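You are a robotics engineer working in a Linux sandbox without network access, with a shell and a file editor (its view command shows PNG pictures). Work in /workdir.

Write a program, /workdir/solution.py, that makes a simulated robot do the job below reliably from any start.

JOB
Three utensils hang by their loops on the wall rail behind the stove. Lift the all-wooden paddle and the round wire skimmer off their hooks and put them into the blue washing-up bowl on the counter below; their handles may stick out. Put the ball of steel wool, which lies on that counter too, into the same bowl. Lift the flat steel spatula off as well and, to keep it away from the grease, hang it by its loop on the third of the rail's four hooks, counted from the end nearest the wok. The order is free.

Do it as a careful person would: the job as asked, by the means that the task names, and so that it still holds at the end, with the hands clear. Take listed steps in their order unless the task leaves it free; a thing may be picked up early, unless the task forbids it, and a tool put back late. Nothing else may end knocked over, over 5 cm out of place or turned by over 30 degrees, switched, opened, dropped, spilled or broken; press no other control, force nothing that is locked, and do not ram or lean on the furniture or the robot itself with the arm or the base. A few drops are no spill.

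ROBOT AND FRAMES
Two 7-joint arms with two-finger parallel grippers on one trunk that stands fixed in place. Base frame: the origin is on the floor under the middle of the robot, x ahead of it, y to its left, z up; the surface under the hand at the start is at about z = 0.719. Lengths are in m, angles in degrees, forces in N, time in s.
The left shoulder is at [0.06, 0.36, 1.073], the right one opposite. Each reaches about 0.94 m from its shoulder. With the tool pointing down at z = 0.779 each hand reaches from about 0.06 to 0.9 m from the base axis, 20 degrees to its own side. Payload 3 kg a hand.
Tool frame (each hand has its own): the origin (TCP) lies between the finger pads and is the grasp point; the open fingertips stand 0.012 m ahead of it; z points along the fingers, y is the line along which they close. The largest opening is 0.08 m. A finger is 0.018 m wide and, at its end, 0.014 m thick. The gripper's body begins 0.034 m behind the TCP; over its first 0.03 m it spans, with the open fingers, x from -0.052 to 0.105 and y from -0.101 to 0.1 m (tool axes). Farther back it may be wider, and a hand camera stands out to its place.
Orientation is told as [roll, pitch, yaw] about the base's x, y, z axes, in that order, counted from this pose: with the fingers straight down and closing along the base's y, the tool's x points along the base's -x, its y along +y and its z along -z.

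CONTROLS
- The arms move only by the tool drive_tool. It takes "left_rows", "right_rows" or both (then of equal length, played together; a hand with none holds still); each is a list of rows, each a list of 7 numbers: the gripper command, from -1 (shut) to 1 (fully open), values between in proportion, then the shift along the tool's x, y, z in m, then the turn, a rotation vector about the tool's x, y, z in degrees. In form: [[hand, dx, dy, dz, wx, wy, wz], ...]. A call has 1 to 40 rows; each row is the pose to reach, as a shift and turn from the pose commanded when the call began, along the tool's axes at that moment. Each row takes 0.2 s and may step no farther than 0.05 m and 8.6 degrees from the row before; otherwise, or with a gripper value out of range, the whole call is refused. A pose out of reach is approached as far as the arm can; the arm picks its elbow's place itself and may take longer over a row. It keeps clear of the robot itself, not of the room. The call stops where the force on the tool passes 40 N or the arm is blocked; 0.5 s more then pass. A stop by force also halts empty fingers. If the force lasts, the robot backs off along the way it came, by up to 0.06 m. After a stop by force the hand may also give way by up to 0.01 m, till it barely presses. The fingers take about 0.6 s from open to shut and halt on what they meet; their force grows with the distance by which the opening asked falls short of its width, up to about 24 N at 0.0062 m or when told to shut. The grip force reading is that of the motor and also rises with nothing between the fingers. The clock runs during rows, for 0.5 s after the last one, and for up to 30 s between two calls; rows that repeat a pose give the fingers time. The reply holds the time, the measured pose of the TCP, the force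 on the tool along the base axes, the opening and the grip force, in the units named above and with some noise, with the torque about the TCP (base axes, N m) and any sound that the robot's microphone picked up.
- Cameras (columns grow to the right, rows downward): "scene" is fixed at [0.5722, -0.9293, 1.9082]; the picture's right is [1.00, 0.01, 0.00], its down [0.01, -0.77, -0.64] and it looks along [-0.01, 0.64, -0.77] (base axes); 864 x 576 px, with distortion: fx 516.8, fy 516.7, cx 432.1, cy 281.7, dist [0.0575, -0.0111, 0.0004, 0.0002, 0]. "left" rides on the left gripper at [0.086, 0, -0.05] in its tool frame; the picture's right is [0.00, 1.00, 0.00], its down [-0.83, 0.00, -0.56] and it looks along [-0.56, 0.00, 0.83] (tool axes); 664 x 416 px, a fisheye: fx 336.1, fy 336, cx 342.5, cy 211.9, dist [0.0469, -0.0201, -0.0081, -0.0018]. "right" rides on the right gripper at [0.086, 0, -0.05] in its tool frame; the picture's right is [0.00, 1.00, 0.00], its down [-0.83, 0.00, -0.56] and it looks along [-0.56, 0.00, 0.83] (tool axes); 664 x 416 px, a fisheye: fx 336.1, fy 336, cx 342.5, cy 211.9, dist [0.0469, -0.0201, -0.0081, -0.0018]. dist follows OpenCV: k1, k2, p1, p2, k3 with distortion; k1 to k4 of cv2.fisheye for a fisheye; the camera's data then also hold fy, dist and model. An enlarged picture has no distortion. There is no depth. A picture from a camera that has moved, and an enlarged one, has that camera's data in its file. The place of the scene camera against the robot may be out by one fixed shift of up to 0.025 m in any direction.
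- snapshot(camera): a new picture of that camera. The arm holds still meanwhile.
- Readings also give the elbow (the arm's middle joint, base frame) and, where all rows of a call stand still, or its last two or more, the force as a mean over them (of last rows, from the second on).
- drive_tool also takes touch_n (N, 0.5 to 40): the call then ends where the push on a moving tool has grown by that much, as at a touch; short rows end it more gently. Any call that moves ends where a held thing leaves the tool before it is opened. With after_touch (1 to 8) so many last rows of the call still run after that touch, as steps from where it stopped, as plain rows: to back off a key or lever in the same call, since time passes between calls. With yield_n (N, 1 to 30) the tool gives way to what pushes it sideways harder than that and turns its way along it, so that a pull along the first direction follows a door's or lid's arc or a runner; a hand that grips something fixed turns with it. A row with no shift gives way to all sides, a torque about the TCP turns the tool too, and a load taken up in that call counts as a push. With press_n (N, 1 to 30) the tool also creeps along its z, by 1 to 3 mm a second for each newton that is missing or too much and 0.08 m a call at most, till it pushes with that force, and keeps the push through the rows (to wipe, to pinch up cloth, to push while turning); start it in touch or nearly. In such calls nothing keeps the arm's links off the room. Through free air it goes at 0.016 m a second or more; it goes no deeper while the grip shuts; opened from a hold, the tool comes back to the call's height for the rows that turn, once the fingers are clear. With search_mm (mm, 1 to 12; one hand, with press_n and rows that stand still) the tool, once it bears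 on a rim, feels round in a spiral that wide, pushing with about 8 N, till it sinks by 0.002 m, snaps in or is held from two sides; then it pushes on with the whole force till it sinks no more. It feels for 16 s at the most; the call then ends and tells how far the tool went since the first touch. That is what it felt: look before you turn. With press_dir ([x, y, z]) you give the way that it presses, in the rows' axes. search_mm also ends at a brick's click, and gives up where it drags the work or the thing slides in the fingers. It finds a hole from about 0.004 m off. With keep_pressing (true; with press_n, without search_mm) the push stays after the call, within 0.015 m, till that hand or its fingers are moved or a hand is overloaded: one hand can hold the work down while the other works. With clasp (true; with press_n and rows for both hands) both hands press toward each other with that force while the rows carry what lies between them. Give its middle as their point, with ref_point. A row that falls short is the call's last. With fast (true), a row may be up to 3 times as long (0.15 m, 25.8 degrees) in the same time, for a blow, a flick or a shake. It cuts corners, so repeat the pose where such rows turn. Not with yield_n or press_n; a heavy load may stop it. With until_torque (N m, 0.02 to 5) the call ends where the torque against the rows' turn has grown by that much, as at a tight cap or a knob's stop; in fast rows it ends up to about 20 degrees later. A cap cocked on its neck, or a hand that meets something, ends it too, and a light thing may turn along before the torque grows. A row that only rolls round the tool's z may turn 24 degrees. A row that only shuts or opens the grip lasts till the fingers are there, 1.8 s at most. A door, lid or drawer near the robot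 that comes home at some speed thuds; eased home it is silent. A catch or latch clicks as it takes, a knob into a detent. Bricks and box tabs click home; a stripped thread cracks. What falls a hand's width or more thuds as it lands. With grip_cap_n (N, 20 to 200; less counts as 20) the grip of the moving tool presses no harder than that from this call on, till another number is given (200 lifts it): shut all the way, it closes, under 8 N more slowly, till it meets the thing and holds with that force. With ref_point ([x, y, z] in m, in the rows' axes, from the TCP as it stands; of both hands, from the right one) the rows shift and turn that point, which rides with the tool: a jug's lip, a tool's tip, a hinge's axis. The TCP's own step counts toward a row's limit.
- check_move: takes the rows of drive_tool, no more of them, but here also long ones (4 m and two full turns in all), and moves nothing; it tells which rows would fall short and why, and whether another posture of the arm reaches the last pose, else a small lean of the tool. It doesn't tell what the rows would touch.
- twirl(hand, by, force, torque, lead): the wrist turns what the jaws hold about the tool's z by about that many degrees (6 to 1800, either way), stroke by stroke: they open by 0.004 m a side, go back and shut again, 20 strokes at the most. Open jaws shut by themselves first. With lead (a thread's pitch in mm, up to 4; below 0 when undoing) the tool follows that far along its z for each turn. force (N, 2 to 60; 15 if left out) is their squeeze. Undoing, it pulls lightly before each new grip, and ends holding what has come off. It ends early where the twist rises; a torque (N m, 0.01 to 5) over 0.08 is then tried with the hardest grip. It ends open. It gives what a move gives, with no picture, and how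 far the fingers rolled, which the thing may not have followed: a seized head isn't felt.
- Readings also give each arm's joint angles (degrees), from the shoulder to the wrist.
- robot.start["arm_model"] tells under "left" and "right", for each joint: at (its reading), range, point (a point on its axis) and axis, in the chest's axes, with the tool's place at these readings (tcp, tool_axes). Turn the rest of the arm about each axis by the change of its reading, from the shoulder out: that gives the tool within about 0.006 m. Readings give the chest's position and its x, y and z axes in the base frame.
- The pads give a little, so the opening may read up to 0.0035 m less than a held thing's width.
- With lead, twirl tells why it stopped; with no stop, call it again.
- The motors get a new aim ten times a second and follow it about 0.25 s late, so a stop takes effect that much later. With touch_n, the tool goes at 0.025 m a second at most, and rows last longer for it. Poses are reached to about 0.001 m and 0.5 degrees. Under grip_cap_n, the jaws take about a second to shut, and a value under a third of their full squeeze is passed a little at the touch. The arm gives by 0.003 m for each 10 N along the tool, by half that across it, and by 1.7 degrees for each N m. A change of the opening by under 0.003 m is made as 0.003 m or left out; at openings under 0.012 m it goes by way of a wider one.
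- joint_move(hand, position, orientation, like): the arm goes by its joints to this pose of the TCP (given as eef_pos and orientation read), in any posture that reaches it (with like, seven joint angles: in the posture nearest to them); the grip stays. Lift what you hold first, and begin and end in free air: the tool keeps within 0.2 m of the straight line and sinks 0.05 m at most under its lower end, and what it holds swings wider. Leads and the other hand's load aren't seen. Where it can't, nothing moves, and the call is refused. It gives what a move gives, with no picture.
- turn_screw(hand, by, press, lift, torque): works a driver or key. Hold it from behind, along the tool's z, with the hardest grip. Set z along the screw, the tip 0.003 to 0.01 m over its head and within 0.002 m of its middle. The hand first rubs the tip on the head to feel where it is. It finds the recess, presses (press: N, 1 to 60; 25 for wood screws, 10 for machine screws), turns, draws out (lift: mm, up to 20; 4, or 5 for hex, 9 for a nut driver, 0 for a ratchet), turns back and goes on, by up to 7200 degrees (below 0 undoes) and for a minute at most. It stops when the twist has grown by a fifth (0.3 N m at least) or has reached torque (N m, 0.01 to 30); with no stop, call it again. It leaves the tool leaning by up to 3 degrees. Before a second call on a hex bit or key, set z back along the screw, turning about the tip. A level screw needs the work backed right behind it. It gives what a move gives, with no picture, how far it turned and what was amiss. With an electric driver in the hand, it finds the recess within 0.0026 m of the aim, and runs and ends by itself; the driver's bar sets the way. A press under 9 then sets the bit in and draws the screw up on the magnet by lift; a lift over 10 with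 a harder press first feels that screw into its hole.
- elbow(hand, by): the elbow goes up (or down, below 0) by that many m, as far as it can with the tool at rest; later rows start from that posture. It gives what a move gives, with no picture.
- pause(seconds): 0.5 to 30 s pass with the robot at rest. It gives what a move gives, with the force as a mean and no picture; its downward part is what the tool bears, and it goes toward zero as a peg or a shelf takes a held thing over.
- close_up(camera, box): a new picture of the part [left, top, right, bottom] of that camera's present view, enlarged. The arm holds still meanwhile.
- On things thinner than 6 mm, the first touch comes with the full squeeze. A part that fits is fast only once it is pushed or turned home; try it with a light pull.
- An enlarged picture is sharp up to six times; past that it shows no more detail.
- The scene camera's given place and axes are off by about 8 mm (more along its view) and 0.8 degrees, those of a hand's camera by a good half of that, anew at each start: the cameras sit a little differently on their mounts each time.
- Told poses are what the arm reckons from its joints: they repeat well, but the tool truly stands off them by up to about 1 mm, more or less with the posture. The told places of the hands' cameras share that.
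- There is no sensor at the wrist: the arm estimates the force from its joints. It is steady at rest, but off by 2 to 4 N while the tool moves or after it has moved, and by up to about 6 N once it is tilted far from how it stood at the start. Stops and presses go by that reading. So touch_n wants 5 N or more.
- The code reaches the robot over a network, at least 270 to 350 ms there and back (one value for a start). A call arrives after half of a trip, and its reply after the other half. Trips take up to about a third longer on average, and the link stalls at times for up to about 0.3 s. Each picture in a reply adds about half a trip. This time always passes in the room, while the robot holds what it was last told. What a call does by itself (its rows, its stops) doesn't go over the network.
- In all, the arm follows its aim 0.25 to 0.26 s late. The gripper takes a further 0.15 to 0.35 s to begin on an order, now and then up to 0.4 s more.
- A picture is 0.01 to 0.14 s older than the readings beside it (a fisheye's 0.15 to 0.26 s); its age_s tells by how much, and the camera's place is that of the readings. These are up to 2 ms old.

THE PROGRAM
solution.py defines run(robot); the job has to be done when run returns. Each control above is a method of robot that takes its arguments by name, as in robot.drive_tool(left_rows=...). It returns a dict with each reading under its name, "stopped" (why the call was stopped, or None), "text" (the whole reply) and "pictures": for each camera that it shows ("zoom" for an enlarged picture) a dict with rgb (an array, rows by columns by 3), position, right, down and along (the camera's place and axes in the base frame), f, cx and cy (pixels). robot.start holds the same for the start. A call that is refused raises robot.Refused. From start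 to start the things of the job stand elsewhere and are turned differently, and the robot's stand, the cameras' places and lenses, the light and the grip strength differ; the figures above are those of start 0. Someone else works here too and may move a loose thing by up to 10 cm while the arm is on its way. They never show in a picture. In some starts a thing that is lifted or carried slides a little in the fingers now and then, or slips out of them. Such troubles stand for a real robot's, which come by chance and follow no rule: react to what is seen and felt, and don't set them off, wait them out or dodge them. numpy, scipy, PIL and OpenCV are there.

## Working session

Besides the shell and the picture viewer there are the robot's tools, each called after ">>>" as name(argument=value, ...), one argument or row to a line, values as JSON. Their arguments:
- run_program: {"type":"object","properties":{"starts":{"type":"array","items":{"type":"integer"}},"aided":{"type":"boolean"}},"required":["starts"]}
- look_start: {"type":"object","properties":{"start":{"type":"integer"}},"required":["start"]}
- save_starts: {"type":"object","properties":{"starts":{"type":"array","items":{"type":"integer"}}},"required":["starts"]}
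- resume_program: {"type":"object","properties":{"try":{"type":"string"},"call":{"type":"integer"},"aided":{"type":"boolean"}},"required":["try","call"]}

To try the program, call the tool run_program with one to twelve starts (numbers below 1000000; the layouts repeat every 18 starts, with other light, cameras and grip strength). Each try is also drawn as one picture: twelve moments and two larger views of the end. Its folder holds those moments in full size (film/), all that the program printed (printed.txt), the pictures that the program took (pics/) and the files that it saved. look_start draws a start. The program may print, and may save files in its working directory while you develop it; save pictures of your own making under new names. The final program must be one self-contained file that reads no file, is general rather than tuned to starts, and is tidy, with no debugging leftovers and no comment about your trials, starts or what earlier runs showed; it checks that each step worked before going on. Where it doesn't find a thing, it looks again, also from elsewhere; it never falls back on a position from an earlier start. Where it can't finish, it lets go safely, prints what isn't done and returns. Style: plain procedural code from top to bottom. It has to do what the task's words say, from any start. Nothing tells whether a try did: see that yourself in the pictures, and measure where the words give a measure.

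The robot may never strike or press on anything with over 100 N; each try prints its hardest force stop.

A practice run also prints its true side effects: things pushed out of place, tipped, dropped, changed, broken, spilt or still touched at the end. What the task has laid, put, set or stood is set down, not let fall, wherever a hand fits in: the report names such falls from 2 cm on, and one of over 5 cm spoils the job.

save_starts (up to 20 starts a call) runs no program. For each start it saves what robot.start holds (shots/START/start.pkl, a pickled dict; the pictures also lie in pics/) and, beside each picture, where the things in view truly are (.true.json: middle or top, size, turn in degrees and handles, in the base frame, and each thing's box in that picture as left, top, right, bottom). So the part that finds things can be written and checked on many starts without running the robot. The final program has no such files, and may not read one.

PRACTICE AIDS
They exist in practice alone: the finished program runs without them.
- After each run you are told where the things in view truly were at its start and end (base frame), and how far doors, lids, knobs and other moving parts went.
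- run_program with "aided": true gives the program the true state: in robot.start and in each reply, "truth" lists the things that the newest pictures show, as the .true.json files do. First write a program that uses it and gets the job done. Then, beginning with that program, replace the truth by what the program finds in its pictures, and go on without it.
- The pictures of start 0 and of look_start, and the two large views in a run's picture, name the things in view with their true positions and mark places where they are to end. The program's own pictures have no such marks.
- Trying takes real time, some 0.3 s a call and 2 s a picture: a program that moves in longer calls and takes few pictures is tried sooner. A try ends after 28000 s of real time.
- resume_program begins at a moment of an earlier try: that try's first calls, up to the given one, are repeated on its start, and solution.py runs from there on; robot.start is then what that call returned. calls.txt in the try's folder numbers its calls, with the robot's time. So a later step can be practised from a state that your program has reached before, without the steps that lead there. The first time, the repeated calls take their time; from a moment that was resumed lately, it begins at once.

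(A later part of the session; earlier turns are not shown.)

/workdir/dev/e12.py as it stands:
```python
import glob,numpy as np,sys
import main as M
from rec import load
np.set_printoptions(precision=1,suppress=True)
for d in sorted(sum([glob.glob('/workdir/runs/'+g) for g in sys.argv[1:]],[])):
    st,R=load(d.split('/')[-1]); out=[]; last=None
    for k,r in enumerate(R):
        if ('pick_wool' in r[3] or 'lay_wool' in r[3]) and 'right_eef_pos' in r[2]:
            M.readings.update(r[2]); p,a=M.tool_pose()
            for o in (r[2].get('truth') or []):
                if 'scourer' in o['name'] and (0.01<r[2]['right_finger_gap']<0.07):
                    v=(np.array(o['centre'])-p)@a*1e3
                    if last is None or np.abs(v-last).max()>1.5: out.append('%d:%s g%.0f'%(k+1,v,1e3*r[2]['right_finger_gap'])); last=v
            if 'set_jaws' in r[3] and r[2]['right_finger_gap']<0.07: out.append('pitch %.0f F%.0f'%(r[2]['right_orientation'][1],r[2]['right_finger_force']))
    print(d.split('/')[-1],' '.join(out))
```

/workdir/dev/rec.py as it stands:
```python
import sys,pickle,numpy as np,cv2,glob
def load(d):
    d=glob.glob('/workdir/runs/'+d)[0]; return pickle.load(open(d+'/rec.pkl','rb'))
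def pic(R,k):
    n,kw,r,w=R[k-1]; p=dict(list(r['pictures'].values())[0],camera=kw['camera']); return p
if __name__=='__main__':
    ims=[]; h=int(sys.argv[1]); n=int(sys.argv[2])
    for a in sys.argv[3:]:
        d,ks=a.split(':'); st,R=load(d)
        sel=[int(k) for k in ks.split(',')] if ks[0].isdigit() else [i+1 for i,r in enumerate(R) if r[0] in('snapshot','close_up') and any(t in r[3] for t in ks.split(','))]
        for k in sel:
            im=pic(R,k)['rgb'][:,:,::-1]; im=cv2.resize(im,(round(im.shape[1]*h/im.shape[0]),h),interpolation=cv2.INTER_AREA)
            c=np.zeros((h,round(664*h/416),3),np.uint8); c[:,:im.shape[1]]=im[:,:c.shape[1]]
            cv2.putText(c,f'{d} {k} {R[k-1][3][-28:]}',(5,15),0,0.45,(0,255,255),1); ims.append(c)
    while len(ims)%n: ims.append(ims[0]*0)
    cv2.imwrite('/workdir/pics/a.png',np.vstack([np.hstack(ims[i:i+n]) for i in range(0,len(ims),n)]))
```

>>> run_program(
  starts=[110,102,38,44,48,39,128,146,3,12,5,9],
  aided=true,
)

```text
start 110: the program ran to its end; ended at 304 s after 152 calls; force stops 0; side effects: none; picture: runs/021_start110/film.png
truly, at the start (base frame, m): wooden rice paddle middle [0.908, -0.37, 1.222], turned -90.0 degrees; washing up bowl middle [0.657, -0.432, 0.794], turned -10.0 degrees; noodle skimmer middle [0.909, -0.24, 1.21], turned -90.0 degrees; steel scourer middle [0.374, -0.002, 0.737], turned 42.0 degrees; wok spatula middle [0.908, -0.11, 1.217], turned -90.0 degrees; utensil peg three top [0.908, -0.37, 1.383], turned -90.0 degrees
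truly, at the end (base frame, m): wooden rice paddle middle [0.67, -0.475, 0.801], turned -98.0 degrees; washing up bowl middle [0.657, -0.432, 0.794], turned -10.0 degrees; noodle skimmer middle [0.692, -0.4, 0.806], turned -103.0 degrees; steel scourer middle [0.684, -0.438, 0.741], turned 34.0 degrees; wok spatula middle [0.908, -0.371, 1.217], turned -90.0 degrees; utensil peg three top [0.908, -0.37, 1.383], turned -90.0 degrees
truly, parts that move: extractor fan switch turns from -10 (shut) to 10 (open) degrees: -10 at the start, -10 to -10 on the way, -10 at the end; right ring knob turns from 0 (shut) to 160 (open) degrees: -0 at the start, -0 to -0 on the way, -0 at the end; left ring knob turns from 0 (shut) to 160 (open) degrees: -0 at the start, -0 to -0 on the way, -0 at the end; stove cupboard right door turns from 0 (shut) to 105 (open) degrees: 0 at the start, 0 to 0 on the way, 0 at the end; stove cupboard left door turns from 0 (shut) to 105 (open) degrees: 0 at the start, 0 to 0 on the way, 0 at the end
The steel wool is in the bowl.
The paddle is in the bowl.
The skimmer is in the bowl.
The spatula is on the third hook.

start 102: the program ran to its end; ended at 297 s after 153 calls; force stops 0; side effects: none; picture: runs/021_start102/film.png
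truly, at the start (base frame, m): wooden rice paddle middle [0.908, -0.37, 1.222], turned -90.0 degrees; washing up bowl middle [0.641, -0.406, 0.794], turned 105.0 degrees; noodle skimmer middle [0.909, -0.24, 1.21], turned -90.0 degrees; steel scourer middle [0.396, -0.116, 0.737], turned -11.0 degrees; wok spatula middle [0.908, -0.11, 1.217], turned -90.0 degrees; utensil peg three top [0.908, -0.37, 1.383], turned -90.0 degrees
truly, at the end (base frame, m): wooden rice paddle middle [0.675, -0.438, 0.811], turned -71.0 degrees; washing up bowl middle [0.641, -0.406, 0.794], turned 105.0 degrees; noodle skimmer middle [0.673, -0.355, 0.817], turned -78.0 degrees; steel scourer middle [0.672, -0.397, 0.741], turned 7.0 degrees; wok spatula middle [0.911, -0.369, 1.217], turned -90.0 degrees; utensil peg three top [0.908, -0.37, 1.383], turned -90.0 degrees
truly, parts that move: extractor fan switch turns from -10 (shut) to 10 (open) degrees: -10 at the start, -10 to -10 on the way, -10 at the end; right ring knob turns from 0 (shut) to 160 (open) degrees: -0 at the start, -0 to -0 on the way, -0 at the end; stove cupboard right door turns from 0 (shut) to 105 (open) degrees: 0 at the start, 0 to 0 on the way, 0 at the end
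The steel wool is in the bowl.
The paddle is in the bowl.
The skimmer is in the bowl.
The spatula is on the third hook.

start 38: the program ran to its end; ended at 293 s after 153 calls; force stops 0; side effects: none; picture: runs/021_start38/film.png
truly, at the start (base frame, m): wooden rice paddle middle [0.908, -0.37, 1.222], turned -90.0 degrees; washing up bowl middle [0.657, -0.432, 0.794], turned -10.0 degrees; noodle skimmer middle [0.909, -0.24, 1.21], turned -90.0 degrees; steel scourer middle [0.374, -0.002, 0.737], turned 42.0 degrees; wok spatula middle [0.908, -0.11, 1.217], turned -90.0 degrees; utensil peg three top [0.908, -0.37, 1.383], turned -90.0 degrees
truly, at the end (base frame, m): wooden rice paddle middle [0.668, -0.474, 0.8], turned -98.0 degrees; washing up bowl middle [0.657, -0.432, 0.794], turned -10.0 degrees; noodle skimmer middle [0.694, -0.399, 0.807], turned -103.0 degrees; steel scourer middle [0.683, -0.438, 0.741], turned 32.0 degrees; wok spatula middle [0.911, -0.369, 1.217], turned -90.0 degrees; utensil peg three top [0.908, -0.37, 1.383], turned -90.0 degrees
truly, parts that move: extractor fan switch turns from -10 (shut) to 10 (open) degrees: -10 at the start, -10 to -10 on the way, -10 at the end; right ring knob turns from 0 (shut) to 160 (open) degrees: -0 at the start, -0 to -0 on the way, -0 at the end; left ring knob turns from 0 (shut) to 160 (open) degrees: -0 at the start, -0 to -0 on the way, -0 at the end; stove cupboard right door turns from 0 (shut) to 105 (open) degrees: 0 at the start, 0 to 0 on the way, 0 at the end; stove cupboard left door turns from 0 (shut) to 105 (open) degrees: 0 at the start, 0 to 0 on the way, 0 at the end
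The steel wool is in the bowl.
The paddle is in the bowl.
The skimmer is in the bowl.
The spatula is on the third hook.

start 44: the program ran to its end; ended at 296 s after 153 calls; force stops 0; side effects: none; picture: runs/021_start44/film.png
truly, at the start (base frame, m): wooden rice paddle middle [0.858, -0.37, 1.222], turned -90.0 degrees; washing up bowl middle [0.633, -0.416, 0.794], turned -98.0 degrees; noodle skimmer middle [0.859, -0.24, 1.21], turned -90.0 degrees; steel scourer middle [0.367, -0.24, 0.737], turned 22.0 degrees; wok spatula middle [0.858, -0.11, 1.217], turned -90.0 degrees; utensil peg three top [0.858, -0.37, 1.383], turned -90.0 degrees
truly, at the end (base frame, m): wooden rice paddle middle [0.652, -0.459, 0.811], turned -96.0 degrees; washing up bowl middle [0.633, -0.416, 0.794], turned -97.0 degrees; noodle skimmer middle [0.685, -0.379, 0.817], turned -101.0 degrees; steel scourer middle [0.666, -0.418, 0.741], turned -16.0 degrees; wok spatula middle [0.857, -0.37, 1.217], turned -90.0 degrees; utensil peg three top [0.858, -0.37, 1.383], turned -90.0 degrees
truly, parts that move: extractor fan switch turns from -10 (shut) to 10 (open) degrees: -10 at the start, -10 to -10 on the way, -10 at the end; right ring knob turns from 0 (shut) to 160 (open) degrees: -0 at the start, -0 to -0 on the way, -0 at the end
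The steel wool is in the bowl.
The paddle is in the bowl.
The skimmer is in the bowl.
The spatula is on the third hook.

start 48: the program ran to its end; ended at 302 s after 155 calls; force stops 0; side effects: none; picture: runs/021_start48/film.png
truly, at the start (base frame, m): wooden rice paddle middle [0.908, -0.37, 1.222], turned -90.0 degrees; washing up bowl middle [0.641, -0.406, 0.794], turned 105.0 degrees; noodle skimmer middle [0.909, -0.24, 1.21], turned -90.0 degrees; steel scourer middle [0.396, -0.116, 0.737], turned -11.0 degrees; wok spatula middle [0.908, -0.11, 1.217], turned -90.0 degrees; utensil peg three top [0.908, -0.37, 1.383], turned -90.0 degrees
truly, at the end (base frame, m): wooden rice paddle middle [0.682, -0.435, 0.813], turned -72.0 degrees; washing up bowl middle [0.641, -0.406, 0.794], turned 105.0 degrees; noodle skimmer middle [0.663, -0.356, 0.813], turned -79.0 degrees; steel scourer middle [0.678, -0.397, 0.741], turned 9.0 degrees; wok spatula middle [0.906, -0.369, 1.217], turned -90.0 degrees; utensil peg three top [0.908, -0.37, 1.383], turned -90.0 degrees
truly, parts that move: extractor fan switch turns from -10 (shut) to 10 (open) degrees: -10 at the start, -10 to -10 on the way, -10 at the end; right ring knob turns from 0 (shut) to 160 (open) degrees: -0 at the start, -0 to -0 on the way, -0 at the end; stove cupboard right door turns from 0 (shut) to 105 (open) degrees: 0 at the start, 0 to 0 on the way, 0 at the end
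The steel wool is in the bowl.
The paddle is in the bowl.
The skimmer is in the bowl.
The spatula is on the third hook.

start 39: the program ran to its end; ended at 291 s after 153 calls; force stops 0; side effects: none; picture: runs/021_start39/film.png
truly, at the start (base frame, m): wooden rice paddle middle [0.958, -0.42, 1.222], turned -90.0 degrees; washing up bowl middle [0.67, -0.361, 0.794], turned 0.0 degrees; noodle skimmer middle [0.959, -0.29, 1.21], turned -90.0 degrees; steel scourer middle [0.437, -0.111, 0.737], turned 17.0 degrees; wok spatula middle [0.958, -0.16, 1.217], turned -90.0 degrees; utensil peg three top [0.958, -0.42, 1.383], turned -90.0 degrees
truly, at the end (base frame, m): wooden rice paddle middle [0.691, -0.403, 0.801], turned -87.0 degrees; washing up bowl middle [0.67, -0.361, 0.794], turned 0.0 degrees; noodle skimmer middle [0.701, -0.322, 0.807], turned -93.0 degrees; steel scourer middle [0.694, -0.364, 0.741], turned 15.0 degrees; wok spatula middle [0.96, -0.42, 1.217], turned -90.0 degrees; utensil peg three top [0.958, -0.42, 1.383], turned -90.0 degrees
truly, parts that move: extractor fan switch turns from -10 (shut) to 10 (open) degrees: -10 at the start, -10 to -10 on the way, -10 at the end; right ring knob turns from 0 (shut) to 160 (open) degrees: -0 at the start, -0 to -0 on the way, -0 at the end; stove cupboard right door turns from 0 (shut) to 105 (open) degrees: 0 at the start, 0 to 0 on the way, 0 at the end; left ring knob turns from 0 (shut) to 160 (open) degrees: -0 at the start, -0 to -0 on the way, -0 at the end
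The steel wool is in the bowl.
The paddle is in the bowl.
The skimmer is in the bowl.
The spatula is on the third hook.

start 128: the program ran to its end; ended at 286 s after 153 calls; force stops 0; side effects: none; picture: runs/021_start128/film.png
truly, at the start (base frame, m): wooden rice paddle middle [0.908, -0.37, 1.222], turned -90.0 degrees; washing up bowl middle [0.657, -0.432, 0.794], turned -10.0 degrees; noodle skimmer middle [0.909, -0.24, 1.21], turned -90.0 degrees; steel scourer middle [0.374, -0.002, 0.737], turned 42.0 degrees; wok spatula middle [0.908, -0.11, 1.217], turned -90.0 degrees; utensil peg three top [0.908, -0.37, 1.383], turned -90.0 degrees
truly, at the end (base frame, m): wooden rice paddle middle [0.668, -0.474, 0.8], turned -98.0 degrees; washing up bowl middle [0.657, -0.432, 0.794], turned -10.0 degrees; noodle skimmer middle [0.689, -0.397, 0.805], turned -103.0 degrees; steel scourer middle [0.683, -0.437, 0.741], turned 30.0 degrees; wok spatula middle [0.907, -0.37, 1.217], turned -90.0 degrees; utensil peg three top [0.908, -0.37, 1.383], turned -90.0 degrees
truly, parts that move: extractor fan switch turns from -10 (shut) to 10 (open) degrees: -10 at the start, -10 to -10 on the way, -10 at the end; right ring knob turns from 0 (shut) to 160 (open) degrees: -0 at the start, -0 to -0 on the way, -0 at the end; left ring knob turns from 0 (shut) to 160 (open) degrees: -0 at the start, -0 to -0 on the way, -0 at the end; stove cupboard right door turns from 0 (shut) to 105 (open) degrees: 0 at the start, 0 to 0 on the way, 0 at the end; stove cupboard left door turns from 0 (shut) to 105 (open) degrees: 0 at the start, 0 to 0 on the way, 0 at the end
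The steel wool is in the bowl.
The paddle is in the bowl.
The skimmer is in the bowl.
The spatula is on the third hook.

start 146: the program ran to its end; ended at 290 s after 150 calls; force stops 0; side effects: none; picture: runs/021_start146/film.png
truly, at the start (base frame, m): wooden rice paddle middle [0.908, -0.37, 1.222], turned -90.0 degrees; washing up bowl middle [0.657, -0.432, 0.794], turned -10.0 degrees; noodle skimmer middle [0.909, -0.24, 1.21], turned -90.0 degrees; steel scourer middle [0.374, -0.002, 0.737], turned 42.0 degrees; wok spatula middle [0.908, -0.11, 1.217], turned -90.0 degrees; utensil peg three top [0.908, -0.37, 1.383], turned -90.0 degrees
truly, at the end (base frame, m): wooden rice paddle middle [0.667, -0.476, 0.8], turned -97.0 degrees; washing up bowl middle [0.657, -0.432, 0.794], turned -10.0 degrees; noodle skimmer middle [0.693, -0.398, 0.806], turned -104.0 degrees; steel scourer middle [0.681, -0.441, 0.741], turned 39.0 degrees; wok spatula middle [0.908, -0.368, 1.217], turned -91.0 degrees; utensil peg three top [0.908, -0.37, 1.383], turned -90.0 degrees
truly, parts that move: extractor fan switch turns from -10 (shut) to 10 (open) degrees: -10 at the start, -10 to -10 on the way, -10 at the end; right ring knob turns from 0 (shut) to 160 (open) degrees: -0 at the start, -0 to -0 on the way, -0 at the end; left ring knob turns from 0 (shut) to 160 (open) degrees: -0 at the start, -0 to -0 on the way, -0 at the end; stove cupboard right door turns from 0 (shut) to 105 (open) degrees: 0 at the start, 0 to 0 on the way, 0 at the end; stove cupboard left door turns from 0 (shut) to 105 (open) degrees: 0 at the start, 0 to 0 on the way, 0 at the end
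The steel wool is in the bowl.
The paddle is in the bowl.
The skimmer is in the bowl.
The spatula is on the third hook.

start 3: the program ran to its end; ended at 303 s after 154 calls; force stops 0; side effects: none; picture: runs/021_start3/film.png
truly, at the start (base frame, m): wooden rice paddle middle [0.958, -0.42, 1.222], turned -90.0 degrees; washing up bowl middle [0.67, -0.361, 0.794], turned 0.0 degrees; noodle skimmer middle [0.959, -0.29, 1.21], turned -90.0 degrees; steel scourer middle [0.437, -0.111, 0.737], turned 17.0 degrees; wok spatula middle [0.958, -0.16, 1.217], turned -90.0 degrees; utensil peg three top [0.958, -0.42, 1.383], turned -90.0 degrees
truly, at the end (base frame, m): wooden rice paddle middle [0.691, -0.4, 0.801], turned -87.0 degrees; washing up bowl middle [0.67, -0.361, 0.794], turned 0.0 degrees; noodle skimmer middle [0.701, -0.319, 0.807], turned -93.0 degrees; steel scourer middle [0.696, -0.36, 0.741], turned 15.0 degrees; wok spatula middle [0.958, -0.42, 1.217], turned -90.0 degrees; utensil peg three top [0.958, -0.42, 1.383], turned -90.0 degrees
truly, parts that move: extractor fan switch turns from -10 (shut) to 10 (open) degrees: -10 at the start, -10 to -10 on the way, -10 at the end; right ring knob turns from 0 (shut) to 160 (open) degrees: -0 at the start, -0 to -0 on the way, -0 at the end; left ring knob turns from 0 (shut) to 160 (open) degrees: -0 at the start, -0 to -0 on the way, -0 at the end; stove cupboard right door turns from 0 (shut) to 105 (open) degrees: 0 at the start, 0 to 0 on the way, 0 at the end
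The steel wool is in the bowl.
The paddle is in the bowl.
The skimmer is in the bowl.
The spatula is on the third hook.

start 12: the program ran to its end; ended at 297 s after 154 calls; force stops 0; side effects: none; picture: runs/021_start12/film.png
truly, at the start (base frame, m): wooden rice paddle middle [0.908, -0.37, 1.222], turned -90.0 degrees; washing up bowl middle [0.641, -0.406, 0.794], turned 105.0 degrees; noodle skimmer middle [0.909, -0.24, 1.21], turned -90.0 degrees; steel scourer middle [0.396, -0.116, 0.737], turned -11.0 degrees; wok spatula middle [0.908, -0.11, 1.217], turned -90.0 degrees; utensil peg three top [0.908, -0.37, 1.383], turned -90.0 degrees
truly, at the end (base frame, m): wooden rice paddle middle [0.684, -0.435, 0.814], turned -72.0 degrees; washing up bowl middle [0.641, -0.406, 0.794], turned 105.0 degrees; noodle skimmer middle [0.663, -0.357, 0.813], turned -78.0 degrees; steel scourer middle [0.682, -0.396, 0.741], turned 0.0 degrees; wok spatula middle [0.907, -0.37, 1.217], turned -90.0 degrees; utensil peg three top [0.908, -0.37, 1.383], turned -90.0 degrees
truly, parts that move: extractor fan switch turns from -10 (shut) to 10 (open) degrees: -10 at the start, -10 to -10 on the way, -10 at the end; right ring knob turns from 0 (shut) to 160 (open) degrees: -0 at the start, -0 to -0 on the way, -0 at the end; stove cupboard right door turns from 0 (shut) to 105 (open) degrees: 0 at the start, 0 to 0 on the way, 0 at the end
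The steel wool is in the bowl.
The paddle is in the bowl.
The skimmer is in the bowl.
The spatula is on the third hook.

start 5: the program ran to its end; ended at 364 s after 216 calls; force stops 1, the hardest at 40 N; side effects: none; picture: runs/021_start5/film.png
truly, at the start (base frame, m): wooden rice paddle middle [0.908, -0.37, 1.222], turned -90.0 degrees; washing up bowl middle [0.627, -0.314, 0.794], turned 179.0 degrees; noodle skimmer middle [0.909, -0.24, 1.21], turned -90.0 degrees; steel scourer middle [0.39, -0.15, 0.737], turned -1.0 degrees; wok spatula middle [0.908, -0.11, 1.217], turned -90.0 degrees; utensil peg three top [0.908, -0.37, 1.383], turned -90.0 degrees
truly, at the end (base frame, m): wooden rice paddle middle [0.639, -0.354, 0.8], turned -89.0 degrees; washing up bowl middle [0.627, -0.314, 0.794], turned 179.0 degrees; noodle skimmer middle [0.655, -0.271, 0.806], turned -94.0 degrees; steel scourer middle [0.594, -0.347, 0.741], turned 67.0 degrees; wok spatula middle [0.908, -0.37, 1.217], turned -90.0 degrees; utensil peg three top [0.908, -0.37, 1.383], turned -90.0 degrees
truly, parts that move: extractor fan switch turns from -10 (shut) to 10 (open) degrees: -10 at the start, -10 to -10 on the way, -10 at the end; right ring knob turns from 0 (shut) to 160 (open) degrees: -0 at the start, -0 to -0 on the way, -0 at the end; stove cupboard right door turns from 0 (shut) to 105 (open) degrees: 0 at the start, 0 to 0 on the way, 0 at the end
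The steel wool: it is not in the hand.
The steel wool: it does not get down to the bowl's floor.
The steel wool is in the bowl.
The paddle is in the bowl.
The skimmer is in the bowl.
The spatula is on the third hook.

start 9: the program ran to its end; ended at 326 s after 174 calls; force stops 0; side effects: none; picture: runs/021_start9/film.png
truly, at the start (base frame, m): wooden rice paddle middle [0.858, -0.42, 1.222], turned -90.0 degrees; washing up bowl middle [0.627, -0.44, 0.794], turned 4.0 degrees; noodle skimmer middle [0.859, -0.29, 1.21], turned -90.0 degrees; steel scourer middle [0.319, -0.142, 0.737], turned -99.0 degrees; wok spatula middle [0.858, -0.16, 1.217], turned -90.0 degrees; utensil peg three top [0.858, -0.42, 1.383], turned -90.0 degrees
truly, at the end (base frame, m): wooden rice paddle middle [0.645, -0.479, 0.8], turned -83.0 degrees; washing up bowl middle [0.627, -0.44, 0.794], turned 4.0 degrees; noodle skimmer middle [0.649, -0.399, 0.805], turned -89.0 degrees; steel scourer middle [0.654, -0.441, 0.741], turned -95.0 degrees; wok spatula middle [0.859, -0.418, 1.217], turned -90.0 degrees; utensil peg three top [0.858, -0.42, 1.383], turned -90.0 degrees; sticky rice pot middle [0.58, -0.055, 0.943], turned 0.0 degrees
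truly, parts that move: extractor fan switch turns from -10 (shut) to 10 (open) degrees: -10 at the start, -10 to -10 on the way, -10 at the end; right ring knob turns from 0 (shut) to 160 (open) degrees: -0 at the start, -0 to -0 on the way, -0 at the end; stove cupboard right door turns from 0 (shut) to 105 (open) degrees: 0 at the start, 0 to 0 on the way, 0 at the end
The steel wool: it has been moved.
The steel wool is in the bowl.
The paddle is in the bowl.
The skimmer is in the bowl.
The spatula is on the third hook.
```

```bash
cd /workdir; sed -n '/locate_wool/,/grasp_handle/p' runs/021_start5/log.txt | grep -vE "^ +\[|plan_wool_grasp \[" | sed -e 's/settle\/bring\///; s/stopped in row/row/; s/the commanded pose.*//' | cut -c1-250; cd dev; python e12.py '021_*'; python summ.py '021_*' | grep -v "rail err" | cut -c1-200 | grep -v -A0 "^    [0-9]* settle/bring/\(lay\|pick\)_wool"
```

```text
31 locate_wool/counter_views/withdraw t 55.2 [0.4809, -0.3785, 1.2196] [0.0, 0.3, 0.0] F [-0.4, -1.0, 1.5] gap 0.0801 q [-3, -25, 0, 122, 0, 83, -2]  
32 locate_wool/counter_views/withdraw t 57.0 [0.4802, -0.3794, 1.2197] [0.0, 0.3, 0.0] F [-0.6, -0.6, 1.7] gap 0.0801 q [-1, -25, -2, 122, -1, 83, -2]  
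33 locate_wool/counter_views t 58.8 [0.3804, -0.2706, 1.0996] [-0.2, 11.6, -0.1] F [2.7, -2.7, 2.2] gap 0.0801 q [5, -33, 8, 144, 6, 80, 10]  
34 locate_wool/counter_views snapshot
     > find_wool [ 0.394  -0.1487  0.741 ] ([0.39, -0.15, 0.737], -1.0, 0) (0.4s)
35 locate_wool t 61.0 [0.4137, -0.1486, 1.1001] [0.0, 10.2, -0.1] F [0.4, -1.9, 1.5] gap 0.0801 q [10, -20, 17, 133, 11, 76, 22]  
36 locate_wool t 62.5 [0.4134, -0.1487, 0.9704] [0.3, 10.3, 0.0] F [-1.5, -1.6, 1.9] gap 0.0801 q [10, -11, 19, 145, 11, 55, 22]  
37 locate_wool snapshot
     > find_wool [ 0.3938 -0.149   0.741 ] ([0.39, -0.15, 0.737], -1.0, 0) (0.1s)
38 pick_wool/plan_wool_grasp/in_reach every row is in reach
39 pick_wool/set_jaws t 66.4 [0.4144, -0.1482, 0.9708] [0.3, 10.1, 0.0] F [-1.9, -1.7, 2.7] gap 0.0801 q [10, -11, 19, 144, 11, 55, 22]  
40 pick_wool t 68.4 [0.3717, -0.1497, 0.9249] [0.1, -30.2, 0.1] F [-1.2, 0.0, 0.0] gap 0.0801 q [-9, -26, 53, 174, -8, 0, 53]  
41 pick_wool t 75.2 [0.3707, -0.1491, 0.7745] [0.1, -30.1, 0.2] F [-1.5, 0.1, -0.4] gap 0.0801 q [-79, -43, 127, 166, -14, -32, 74]  
42 pick_wool snapshot
     > find_wool [ 0.3646 -0.1492  0.741 ] ([0.39, -0.15, 0.737], -1.0, 0) (0.0s)
43 pick_wool t 77.9 [0.3864, -0.1489, 0.7508] [-0.5, -30.0, 0.0] F [-1.6, 0.2, -0.7] gap 0.0801 q [-89, -45, 137, 162, -4, -33, 65]  
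44 pick_wool t 79.1 [0.3884, -0.1488, 0.748] [-0.5, -30.1, 0.0] F [-3.0, 1.0, -0.1] gap 0.0801 q [-92, -44, 139, 161, -2, -33, 62]  
45 pick_wool t 80.3 [0.3908, -0.1485, 0.7454] [-0.8, -29.8, 0.2] F [-2.2, 0.5, 0.3] gap 0.0801 q [-92, -45, 139, 160, -2, -33, 62]  
46 pick_wool t 81.5 [0.3714, -0.1496, 0.7747] [-0.3, -29.7, -0.1] F [-1.9, 0.6, -2.2] gap 0.0801 q [-85, -38, 135, 166, 0, -30, 60]  
47 pick_wool t 83.3 [0.3707, -0.1493, 0.9247] [0.2, -30.1, 0.2] F [-2.4, 0.9, -1.2] gap 0.0801 q [-12, -28, 68, 172, 34, 1, 23]  
48 pick_wool/withdraw t 84.5 [0.3703, -0.15, 1.0008] [0.0, -30.2, 0.2] F [-2.3, 1.4, -0.1] gap 0.0801 q [-1, -46, 53, 170, 35, 23, 18]  
49 pick_wool/withdraw t 87.0 [0.4801, -0.3806, 1.2189] [0.2, -0.2, -0.2] F [-0.6, -0.4, 0.9] gap 0.0801 q [-23, -26, 16, 123, 7, 83, -9]  
The steel wool: it is not in the hand.
50 settle/let_go/withdraw t 88.0 [0.4799, -0.3807, 1.2198] [0.2, 0.3, 0.2] F [-1.5, -1.1, 0.6] gap 0.0801 q [-23, -26, 16, 122, 7, 84, -10]  
51 settle/in_place/wool_in_bowl/locate_bowl t 90.6 [0.6424, -0.3132, 1.1509] [-0.2, 12.6, -0.3] F [0.5, -2.0, 0.4] gap 0.0801 q [-17, 14, 25, 88, -4, 92, 8]  
52 settle/in_place/wool_in_bowl/locate_bowl snapshot
     > find_bowl (array([ 0.6239, -0.3119,  0.869 ]), np.int64(-1), 0.663741946220398) ([0.627, -0.314, 0.794], 179.0, 0) (0.2s)
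     > find_wool None ([0.39, -0.15, 0.737], -1.0, 0) (0.1s)
53 locate_wool/counter_views/withdraw t 93.9 [0.4826, -0.3796, 1.2193] [0.2, 0.4, 0.1] F [0.8, -2.2, 0.7] gap 0.0801 q [-25, -26, 18, 122, 8, 84, -10]  
54 locate_wool/counter_views/withdraw t 96.3 [0.4798, -0.3797, 1.2198] [0.2, -0.2, 0.0] F [0.8, -1.2, -0.5] gap 0.0801 q [-2, -25, -1, 123, 0, 82, -2]  
55 locate_wool/counter_views t 98.1 [0.3791, -0.2705, 1.1003] [-0.4, 11.8, -0.1] F [0.1, -2.0, 1.7] gap 0.0801 q [4, -33, 9, 144, 7, 81, 9]  
56 locate_wool/counter_views snapshot
     > find_wool [ 0.3925 -0.149   0.741 ] ([0.39, -0.15, 0.737], -1.0, 0) (0.4s)
57 locate_wool t 100.4 [0.4124, -0.1486, 1.1006] [0.0, 10.6, -0.1] F [-0.2, -3.4, 1.7] gap 0.0801 q [9, -20, 18, 133, 11, 76, 22]  
58 locate_wool t 102.0 [0.4135, -0.1497, 0.9692] [0.2, 9.9, -0.1] F [0.2, -1.0, 1.6] gap 0.0801 q [9, -11, 20, 145, 11, 54, 22]  
59 locate_wool snapshot
     > find_wool [ 0.3947 -0.1488  0.741 ] ([0.39, -0.15, 0.737], -1.0, 0) (0.1s)
60 pick_wool/plan_wool_grasp/in_reach every row is in reach
61 pick_wool/set_jaws t 106.1 [0.4135, -0.1496, 0.9694] [0.2, 9.8, -0.1] F [-0.7, -0.7, 2.4] gap 0.0801 q [9, -11, 20, 145, 11, 54, 22]  
62 pick_wool t 108.4 [0.367, -0.1561, 0.9251] [0.2, -29.8, 15.3] F [-2.0, -1.6, -0.3] gap 0.0801 q [7, -18, 47, 174, 46, -8, -8]  
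63 pick_wool t 116.2 [0.3684, -0.1564, 0.7744] [-0.1, -30.1, 14.8] F [-1.3, 1.1, 0.4] gap 0.0801 q [-53, -56, 121, 154, 142, 26, -70]  
64 pick_wool snapshot
     > find_wool [ 0.3662 -0.1565  0.741 ] ([0.39, -0.15, 0.737], -1.0, 0) (0.0s)
65 pick_wool t 119.4 [0.3889, -0.1503, 0.7362] [-0.1, -30.0, 15.3] F [-2.1, -0.3, -0.3] gap 0.0801 q [-59, -64, 126, 148, 145, 30, -70]  
66 pick_wool/set_jaws t 121.5 [0.3885, -0.15, 0.7365] [-0.1, -30.0, 15.4] F [-2.4, 0.0, 0.1] gap 0.0426 q [-59, -63, 126, 148, 145, 30, -71]  
67 pick_wool t 123.0 [0.3677, -0.1566, 0.7751] [-0.2, -30.0, 14.9] F [-3.0, -1.8, -2.6] gap 0.0374 q [-53, -56, 121, 154, 141, 27, -69]  
68 pick_wool t 125.2 [0.3672, -0.1564, 0.9247] [0.2, -30.2, 14.8] F [-1.5, -0.6, -0.7] gap 0.0374 q [4, -11, 55, 162, 100, -12, -58]  
69 pick_wool/withdraw t 126.8 [0.3665, -0.1561, 0.9997] [0.0, -29.9, 14.9] F [-1.7, 0.3, -2.1] gap 0.0374 q [40, -14, 10, 147, 146, -26, -117]  
70 pick_wool/withdraw t 128.3 [0.385, -0.1912, 1.0337] [0.7, -25.6, 12.6] F [-2.6, 0.2, -1.8] gap 0.0374 q [34, -16, 1, 140, 164, -33, -145]  
71 pick_wool/withdraw t 129.3 [0.3857, -0.1928, 1.0334] [0.7, -25.7, 12.2] F [-3.4, -0.4, -1.7] gap 0.0374 q [34, -16, 1, 140, 163, -33, -144]  
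72 pick_wool/withdraw t 130.3 [0.3866, -0.1949, 1.0342] [1.2, -25.7, 11.9] F [-2.9, -0.8, -2.3] gap 0.0374 q [34, -16, 0, 140, 164, -33, -146]  
73 lay_wool/locate_bowl t 131.3 [0.3889, -0.1962, 1.0341] [1.2, -25.7, 11.9] F [-4.0, -0.7, -1.3] gap 0.0374 q [35, -16, 0, 140, 164, -33, -146]  
74 lay_wool/locate_bowl t 132.3 [0.3914, -0.1971, 1.0343] [1.3, -25.7, 11.9] F [-3.3, 0.4, -1.2] gap 0.0374 q [35, -15, -1, 139, 164, -32, -147]  
75 lay_wool/locate_bowl t 133.2 [0.3937, -0.1983, 1.0342] [1.2, -25.7, 11.9] F [-4.6, 0.1, -2.6] gap 0.0374 q [35, -15, -1, 139, 164, -32, -147]  
76 lay_wool/locate_bowl snapshot
     > find_bowl (array([ 0.611 , -0.3114,  0.869 ]), np.int64(-2), 0.43409717082977295) ([0.627, -0.314, 0.794], 179.0, 0) (0.2s)
77 lay_wool t 136.3 [0.4835, -0.24, 0.9994] [1.6, -21.5, 6.9] F [-2.2, -0.7, -1.9] gap 0.0374 q [122, -5, -100, 126, 164, -33, -154]  
78 lay_wool t 137.6 [0.4941, -0.2444, 0.9969] [1.6, -21.5, 6.0] F [-2.4, -0.6, -0.7] gap 0.0374 q [137, -6, -116, 124, 164, -33, -155]  
79 lay_wool t 138.8 [0.506, -0.2499, 0.9921] [1.7, -21.5, 5.5] F [-3.0, 0.1, -0.6] gap 0.0374 q [150, -7, -131, 122, 165, -32, -156]  
80 lay_wool t 139.8 [0.5061, -0.2498, 0.9932] [1.6, -21.5, 5.5] F [-2.4, 1.3, -0.4] gap 0.0374 q [150, -7, -131, 122, 165, -32, -156]  
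81 lay_wool t 140.8 [0.5061, -0.2499, 0.9945] [1.6, -21.5, 5.0] F [-4.0, 0.4, -2.0] gap 0.0374 q [150, -7, -130, 122, 164, -33, -156]  
82 lay_wool t 141.8 [0.5061, -0.25, 0.9955] [1.7, -21.5, 5.0] F [-4.6, 0.2, -2.1] gap 0.0374 q [150, -7, -130, 122, 165, -33, -156]  
83 lay_wool/locate_bowl t 142.8 [0.5063, -0.2508, 0.9967] [1.6, -22.0, 5.0] F [-3.4, -0.3, -1.4] gap 0.0374 q [148, -6, -129, 123, 165, -32, -156]  
84 lay_wool/locate_bowl t 143.8 [0.5071, -0.2507, 0.9986] [1.6, -22.0, 5.0] F [-3.7, -0.2, -0.3] gap 0.0374 q [148, -6, -129, 122, 165, -33, -156]  
85 lay_wool/locate_bowl t 144.8 [0.5077, -0.251, 0.9992] [1.6, -22.0, 5.0] F [-2.9, -1.2, 0.0] gap 0.0374 q [148, -6, -129, 122, 165, -33, -156]  
86 lay_wool/locate_bowl snapshot
     > find_bowl (array([ 0.6103, -0.3103,  0.869 ]), np.int64(-2), 0.42098572850227356) ([0.627, -0.314, 0.794], 179.0, 0) (0.2s)
87 lay_wool t 146.6 [0.5162, -0.2544, 0.9973] [1.6, -22.0, 4.5] F [-1.4, -0.5, -1.3] gap 0.0374 q [149, -8, -129, 121, 162, -33, -154]  
88 lay_wool t 147.7 [0.5219, -0.2578, 0.9941] [1.7, -21.9, 4.0] F [-1.3, -0.2, -1.9] gap 0.0374 q [156, -8, -138, 120, 164, -33, -156]  
89 lay_wool t 148.8 [0.5254, -0.2596, 0.9922] [1.6, -22.0, 4.0] F [-2.5, 0.5, -2.1] gap 0.0374 q [156, -9, -138, 120, 163, -33, -155]  
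90 lay_wool t 149.8 [0.5258, -0.2597, 0.9935] [1.6, -22.0, 4.0] F [-1.5, 0.6, -2.3] gap 0.0374 q [156, -9, -138, 119, 163, -33, -155]  
91 lay_wool t 150.8 [0.5257, -0.2595, 0.9947] [1.6, -22.0, 4.0] F [-1.5, 0.9, -2.5] gap 0.0374 q [156, -9, -138, 119, 163, -33, -155]  
92 lay_wool t 151.8 [0.5253, -0.2597, 0.9955] [1.6, -22.4, 4.0] F [-1.2, 0.3, -4.2] gap 0.0374 q [156, -8, -138, 120, 163, -33, -155]  
93 lay_wool/locate_bowl t 152.8 [0.5254, -0.2597, 0.9955] [1.6, -22.4, 4.0] F [-1.1, 0.4, -4.2] gap 0.0374 q [156, -8, -138, 120, 163, -33, -155]  
94 lay_wool/locate_bowl t 154.0 [0.5254, -0.2597, 0.9956] [1.6, -22.4, 4.0] F [-1.2, 0.3, -4.1] gap 0.0374 q [156, -8, -138, 120, 163, -33, -155]  
95 lay_wool/locate_bowl t 155.0 [0.5254, -0.2597, 0.9955] [1.6, -22.4, 4.0] F [-1.1, 0.4, -4.3] gap 0.0374 q [156, -8, -138, 120, 163, -33, -155]  
96 lay_wool/locate_bowl snapshot
     > find_bowl (array([ 0.6117, -0.3113,  0.869 ]), np.int64(-2), 0.4497247040271759) ([0.627, -0.314, 0.794], 179.0, 0) (0.2s)
97 lay_wool t 156.6 [0.5291, -0.2619, 0.9936] [1.7, -22.4, 3.5] F [-3.0, -0.8, -1.7] gap 0.0374 q [156, -9, -138, 119, 162, -33, -154]  
98 lay_wool t 157.7 [0.5318, -0.2621, 0.991] [1.1, -22.4, 3.7] F [-2.7, -1.3, 0.1] gap 0.0374 q [163, -9, -146, 119, 163, -32, -155]  
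99 lay_wool t 158.7 [0.5401, -0.2671, 0.9854] [1.1, -21.9, 3.2] F [-2.9, 0.8, 0.1] gap 0.0374 q [163, -11, -146, 117, 162, -33, -154]  
100 lay_wool t 159.7 [0.5391, -0.268, 0.9877] [1.7, -21.9, 3.0] F [-0.7, -0.2, 0.5] gap 0.0374 q [162, -11, -145, 117, 163, -33, -156]  
101 lay_wool t 160.7 [0.5394, -0.268, 0.9905] [1.6, -22.4, 3.0] F [-1.4, -0.5, 0.0] gap 0.0374 q [161, -10, -145, 117, 163, -33, -156]  
102 lay_wool t 161.7 [0.5388, -0.2681, 0.9933] [1.6, -22.4, 3.0] F [-3.4, -0.8, -0.1] gap 0.0374 q [161, -10, -144, 117, 164, -33, -156]  
The steel wool: it does not get down to the bowl's floor.
103 settle/let_go/withdraw t 162.8 [0.5381, -0.2679, 0.9988] [1.7, -23.2, 2.6] F [-4.2, -0.2, -0.6] gap 0.0374 q [160, -9, -144, 118, 164, -33, -156]  
104 settle/let_go/withdraw t 163.8 [0.5382, -0.2679, 0.9987] [1.7, -23.2, 2.6] F [-4.2, -0.3, -0.7] gap 0.0374 q [160, -9, -144, 118, 164, -33, -156]  
105 settle/let_go/withdraw t 164.8 [0.5382, -0.2679, 0.9987] [1.7, -23.2, 2.6] F [-4.1, -0.2, -0.6] gap 0.0374 q [160, -9, -144, 118, 164, -33, -156]  
106 settle/let_go/withdraw t 165.8 [0.5382, -0.2679, 0.9987] [1.7, -23.2, 2.6] F [-4.2, -0.1, -0.6] gap 0.0374 q [160, -9, -144, 118, 164, -33, -156]  
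107 settle/let_go t 166.8 [0.5382, -0.2679, 0.9987] [1.7, -23.2, 2.6] F [-4.3, -0.1, -0.6] gap 0.0374 q [160, -9, -144, 118, 164, -33, -156]  
108 settle/let_go t 167.8 [0.5382, -0.2679, 0.9987] [1.7, -23.2, 2.6] F [-4.1, -0.3, -0.6] gap 0.0374 q [160, -9, -144, 118, 164, -33, -156]  
109 settle/let_go t 168.8 [0.5382, -0.2679, 0.9987] [1.7, -23.2, 2.6] F [-4.1, -0.2, -0.7] gap 0.0374 q [160, -9, -144, 118, 164, -33, -156]  
110 settle/let_go/set_jaws t 170.6 [0.5382, -0.2679, 0.9987] [1.7, -23.2, 2.6] F [-4.3, -0.3, -0.4] gap 0.0801 q [160, -9, -144, 118, 164, -33, -156]  SOUND thud
111 settle/let_go/withdraw t 171.6 [0.5382, -0.2679, 0.9998] [1.7, -23.2, 2.6] F [-4.0, -0.4, -1.5] gap 0.0801 q [160, -9, -144, 118, 164, -33, -156]  
112 settle/let_go/withdraw t 172.6 [0.5382, -0.2679, 0.9997] [1.7, -23.2, 2.6] F [-3.9, -0.6, -1.5] gap 0.0801 q [160, -9, -144, 118, 164, -33, -156]  
113 settle/let_go/withdraw t 173.7 [0.5382, -0.2679, 0.9998] [1.7, -23.2, 2.6] F [-4.0, -0.5, -1.5] gap 0.0801 q [160, -9, -144, 118, 164, -33, -156]  
114 settle/let_go/withdraw t 174.7 [0.5382, -0.2679, 0.9997] [1.7, -23.2, 2.6] F [-3.9, -0.6, -1.5] gap 0.0801 q [160, -9, -144, 118, 164, -33, -156]  
115 settle/in_place/wool_in_bowl/locate_bowl t 175.7 [0.5382, -0.2679, 0.9998] [1.7, -23.2, 2.6] F [-3.9, -0.6, -1.5] gap 0.0801 q [160, -9, -144, 118, 164, -33, -156]  
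116 settle/in_place/wool_in_bowl/locate_bowl t 176.7 [0.5382, -0.2679, 0.9997] [1.7, -23.2, 2.6] F [-4.0, -0.5, -1.5] gap 0.0801 q [160, -9, -144, 118, 164, -33, -156]  
117 settle/in_place/wool_in_bowl/locate_bowl t 177.8 [0.5382, -0.2679, 0.9998] [1.7, -23.2, 2.6] F [-4.1, -0.5, -1.4] gap 0.0801 q [160, -9, -144, 118, 164, -33, -156]  
118 settle/in_place/wool_in_bowl/locate_bowl snapshot
     > find_bowl (array([ 0.6141, -0.3111,  0.869 ]), np.int64(-2), 0.48717522621154785) ([0.627, -0.314, 0.794], 179.0, 0) (0.1s)
     > find_wool [ 0.5968 -0.3465  0.741 ] ([0.594, -0.347, 0.741], 67.0, 180) (0.1s)
119 grasp_handle/withdraw t 179.4 [0.5382, -0.2679, 0.9997] [1.7, -23.2, 2.6] F [-4.0, -0.5, -1.4] gap 0.0801 q [160, -9, -144, 118, 164, -33, -156]  
021_start102 44:[-1.9 -1.3  0.5] g38 pitch -30 F36 49:[-2.5  0.3  1.5] g38
021_start110 44:[ 1.5  0.2 -1.6] g42 pitch -30 F25
021_start12 44:[-4.4  0.4  1.2] g47 pitch -30 F18 49:[-6.   1.1  1. ] g41 52:[-5.8  1.   2.9] g41 53:[-8.4  0.7  0.6] g42
021_start128 44:[-2.4 -0.   0.4] g48 pitch -30 F17
021_start146 44:[ 0.1  0.5 -0.2] g39 pitch -30 F33 52:[1.1 0.4 1.7] g38
021_start3 44:[ 1.6 -0.2 -1. ] g40 pitch -30 F28
021_start38 44:[ 0.2 -0.  -1.5] g48 pitch -30 F19
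021_start39 44:[ 2.9 -0.7 -1.9] g50 pitch -30 F39
021_start44 44:[-0.4 -0.1 -0.9] g42 pitch 0 F20
021_start48 46:[-2.2  0.9  0.7] g39 pitch -30 F34
021_start5 66:[-0.7 -0.1 -0.2] g43 pitch -30 F31 74:[ 0.  -0.1  1.4] g37
021_start9 64:[ 0.2 -0.7 -0.1] g42 pitch -25 F26
== 021_start3 layout 3
   grips 89/-10.0 88/-9.5 100/-9.6 100/-9.5 100/-9.4
== 021_start5 layout 5
   !! The steel wool: it is not in the hand.
   !! The steel wool: it does not get down to the bowl's floor.
    110 settle/let_go/set_jaws t 170.6 [0.5382, -0.2679, 0.9987] [1.7, -23.2, 2.6] F [-4.3, -0.3, -0.4] gap 0.0801  SOUND thud
    123 settle/bring/grasp_handle/withdraw t 188.2 [0.5827, -0.1011, 0.998] [-14.7, 7.0, 134.0] F [-1.1, -0.2, 0.6] gap 0.0801 STOP stopped (right hand): the force on the tool passed its limit at 40 N
   grips 89/-10.2 89/-9.2 101/-9.6 100/-9.5 99/-9.6
== 021_start9 layout 9
   !! The steel wool: it has been moved.
--
    149 settle/bring/unhook/follow_hook/carry t 282.2 [0.7836, -0.1597, 1.3014] [5.3, -49.9, 2.3] F [-2.6, -2.4, -1.4] gap 0.0184 STOP stopped in row 5 (right hand): the force on the tool changed by a
   grips 89/-9.9 90/-9.3 101/-9.7 101/-9.6 101/-9.6 100/-9.5
== 021_start12 layout 12
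   grips 88/-9.6 88/-9.4 96/-8.8 95/-9.0 90/-10.9
== 021_start38 layout 2
   grips 86/-10.0 87/-9.5 99/-10.0 99/-10.1 99/-9.4
== 021_start39 layout 3
--
   grips 86/-10.1 88/-9.2 99/-10.0 99/-10.0 100/-9.6
== 021_start44 layout 8
   grips 87/-12.8 89/-9.5 101/-10.3 99/-10.3 101/-10.4
== 021_start48 layout 12
   grips 89/-10.1 89/-9.4 100/-9.8 100/-9.9 100/-9.9
== 021_start102 layout 12
   grips 88/-9.6 88/-8.9 99/-9.7 98/-9.7 99/-9.3
== 021_start110 layout 2
   grips 86/-12.2 87/-9.4 98/-10.1 99/-10.2 100/-10.2
== 021_start128 layout 2
   grips 88/-9.6 89/-9.2 100/-10.4 99/-10.4 99/-10.4
== 021_start146 layout 2
   grips 88/-9.3 88/-9.0 94/-10.9 94/-11.1 94/-11.2
```

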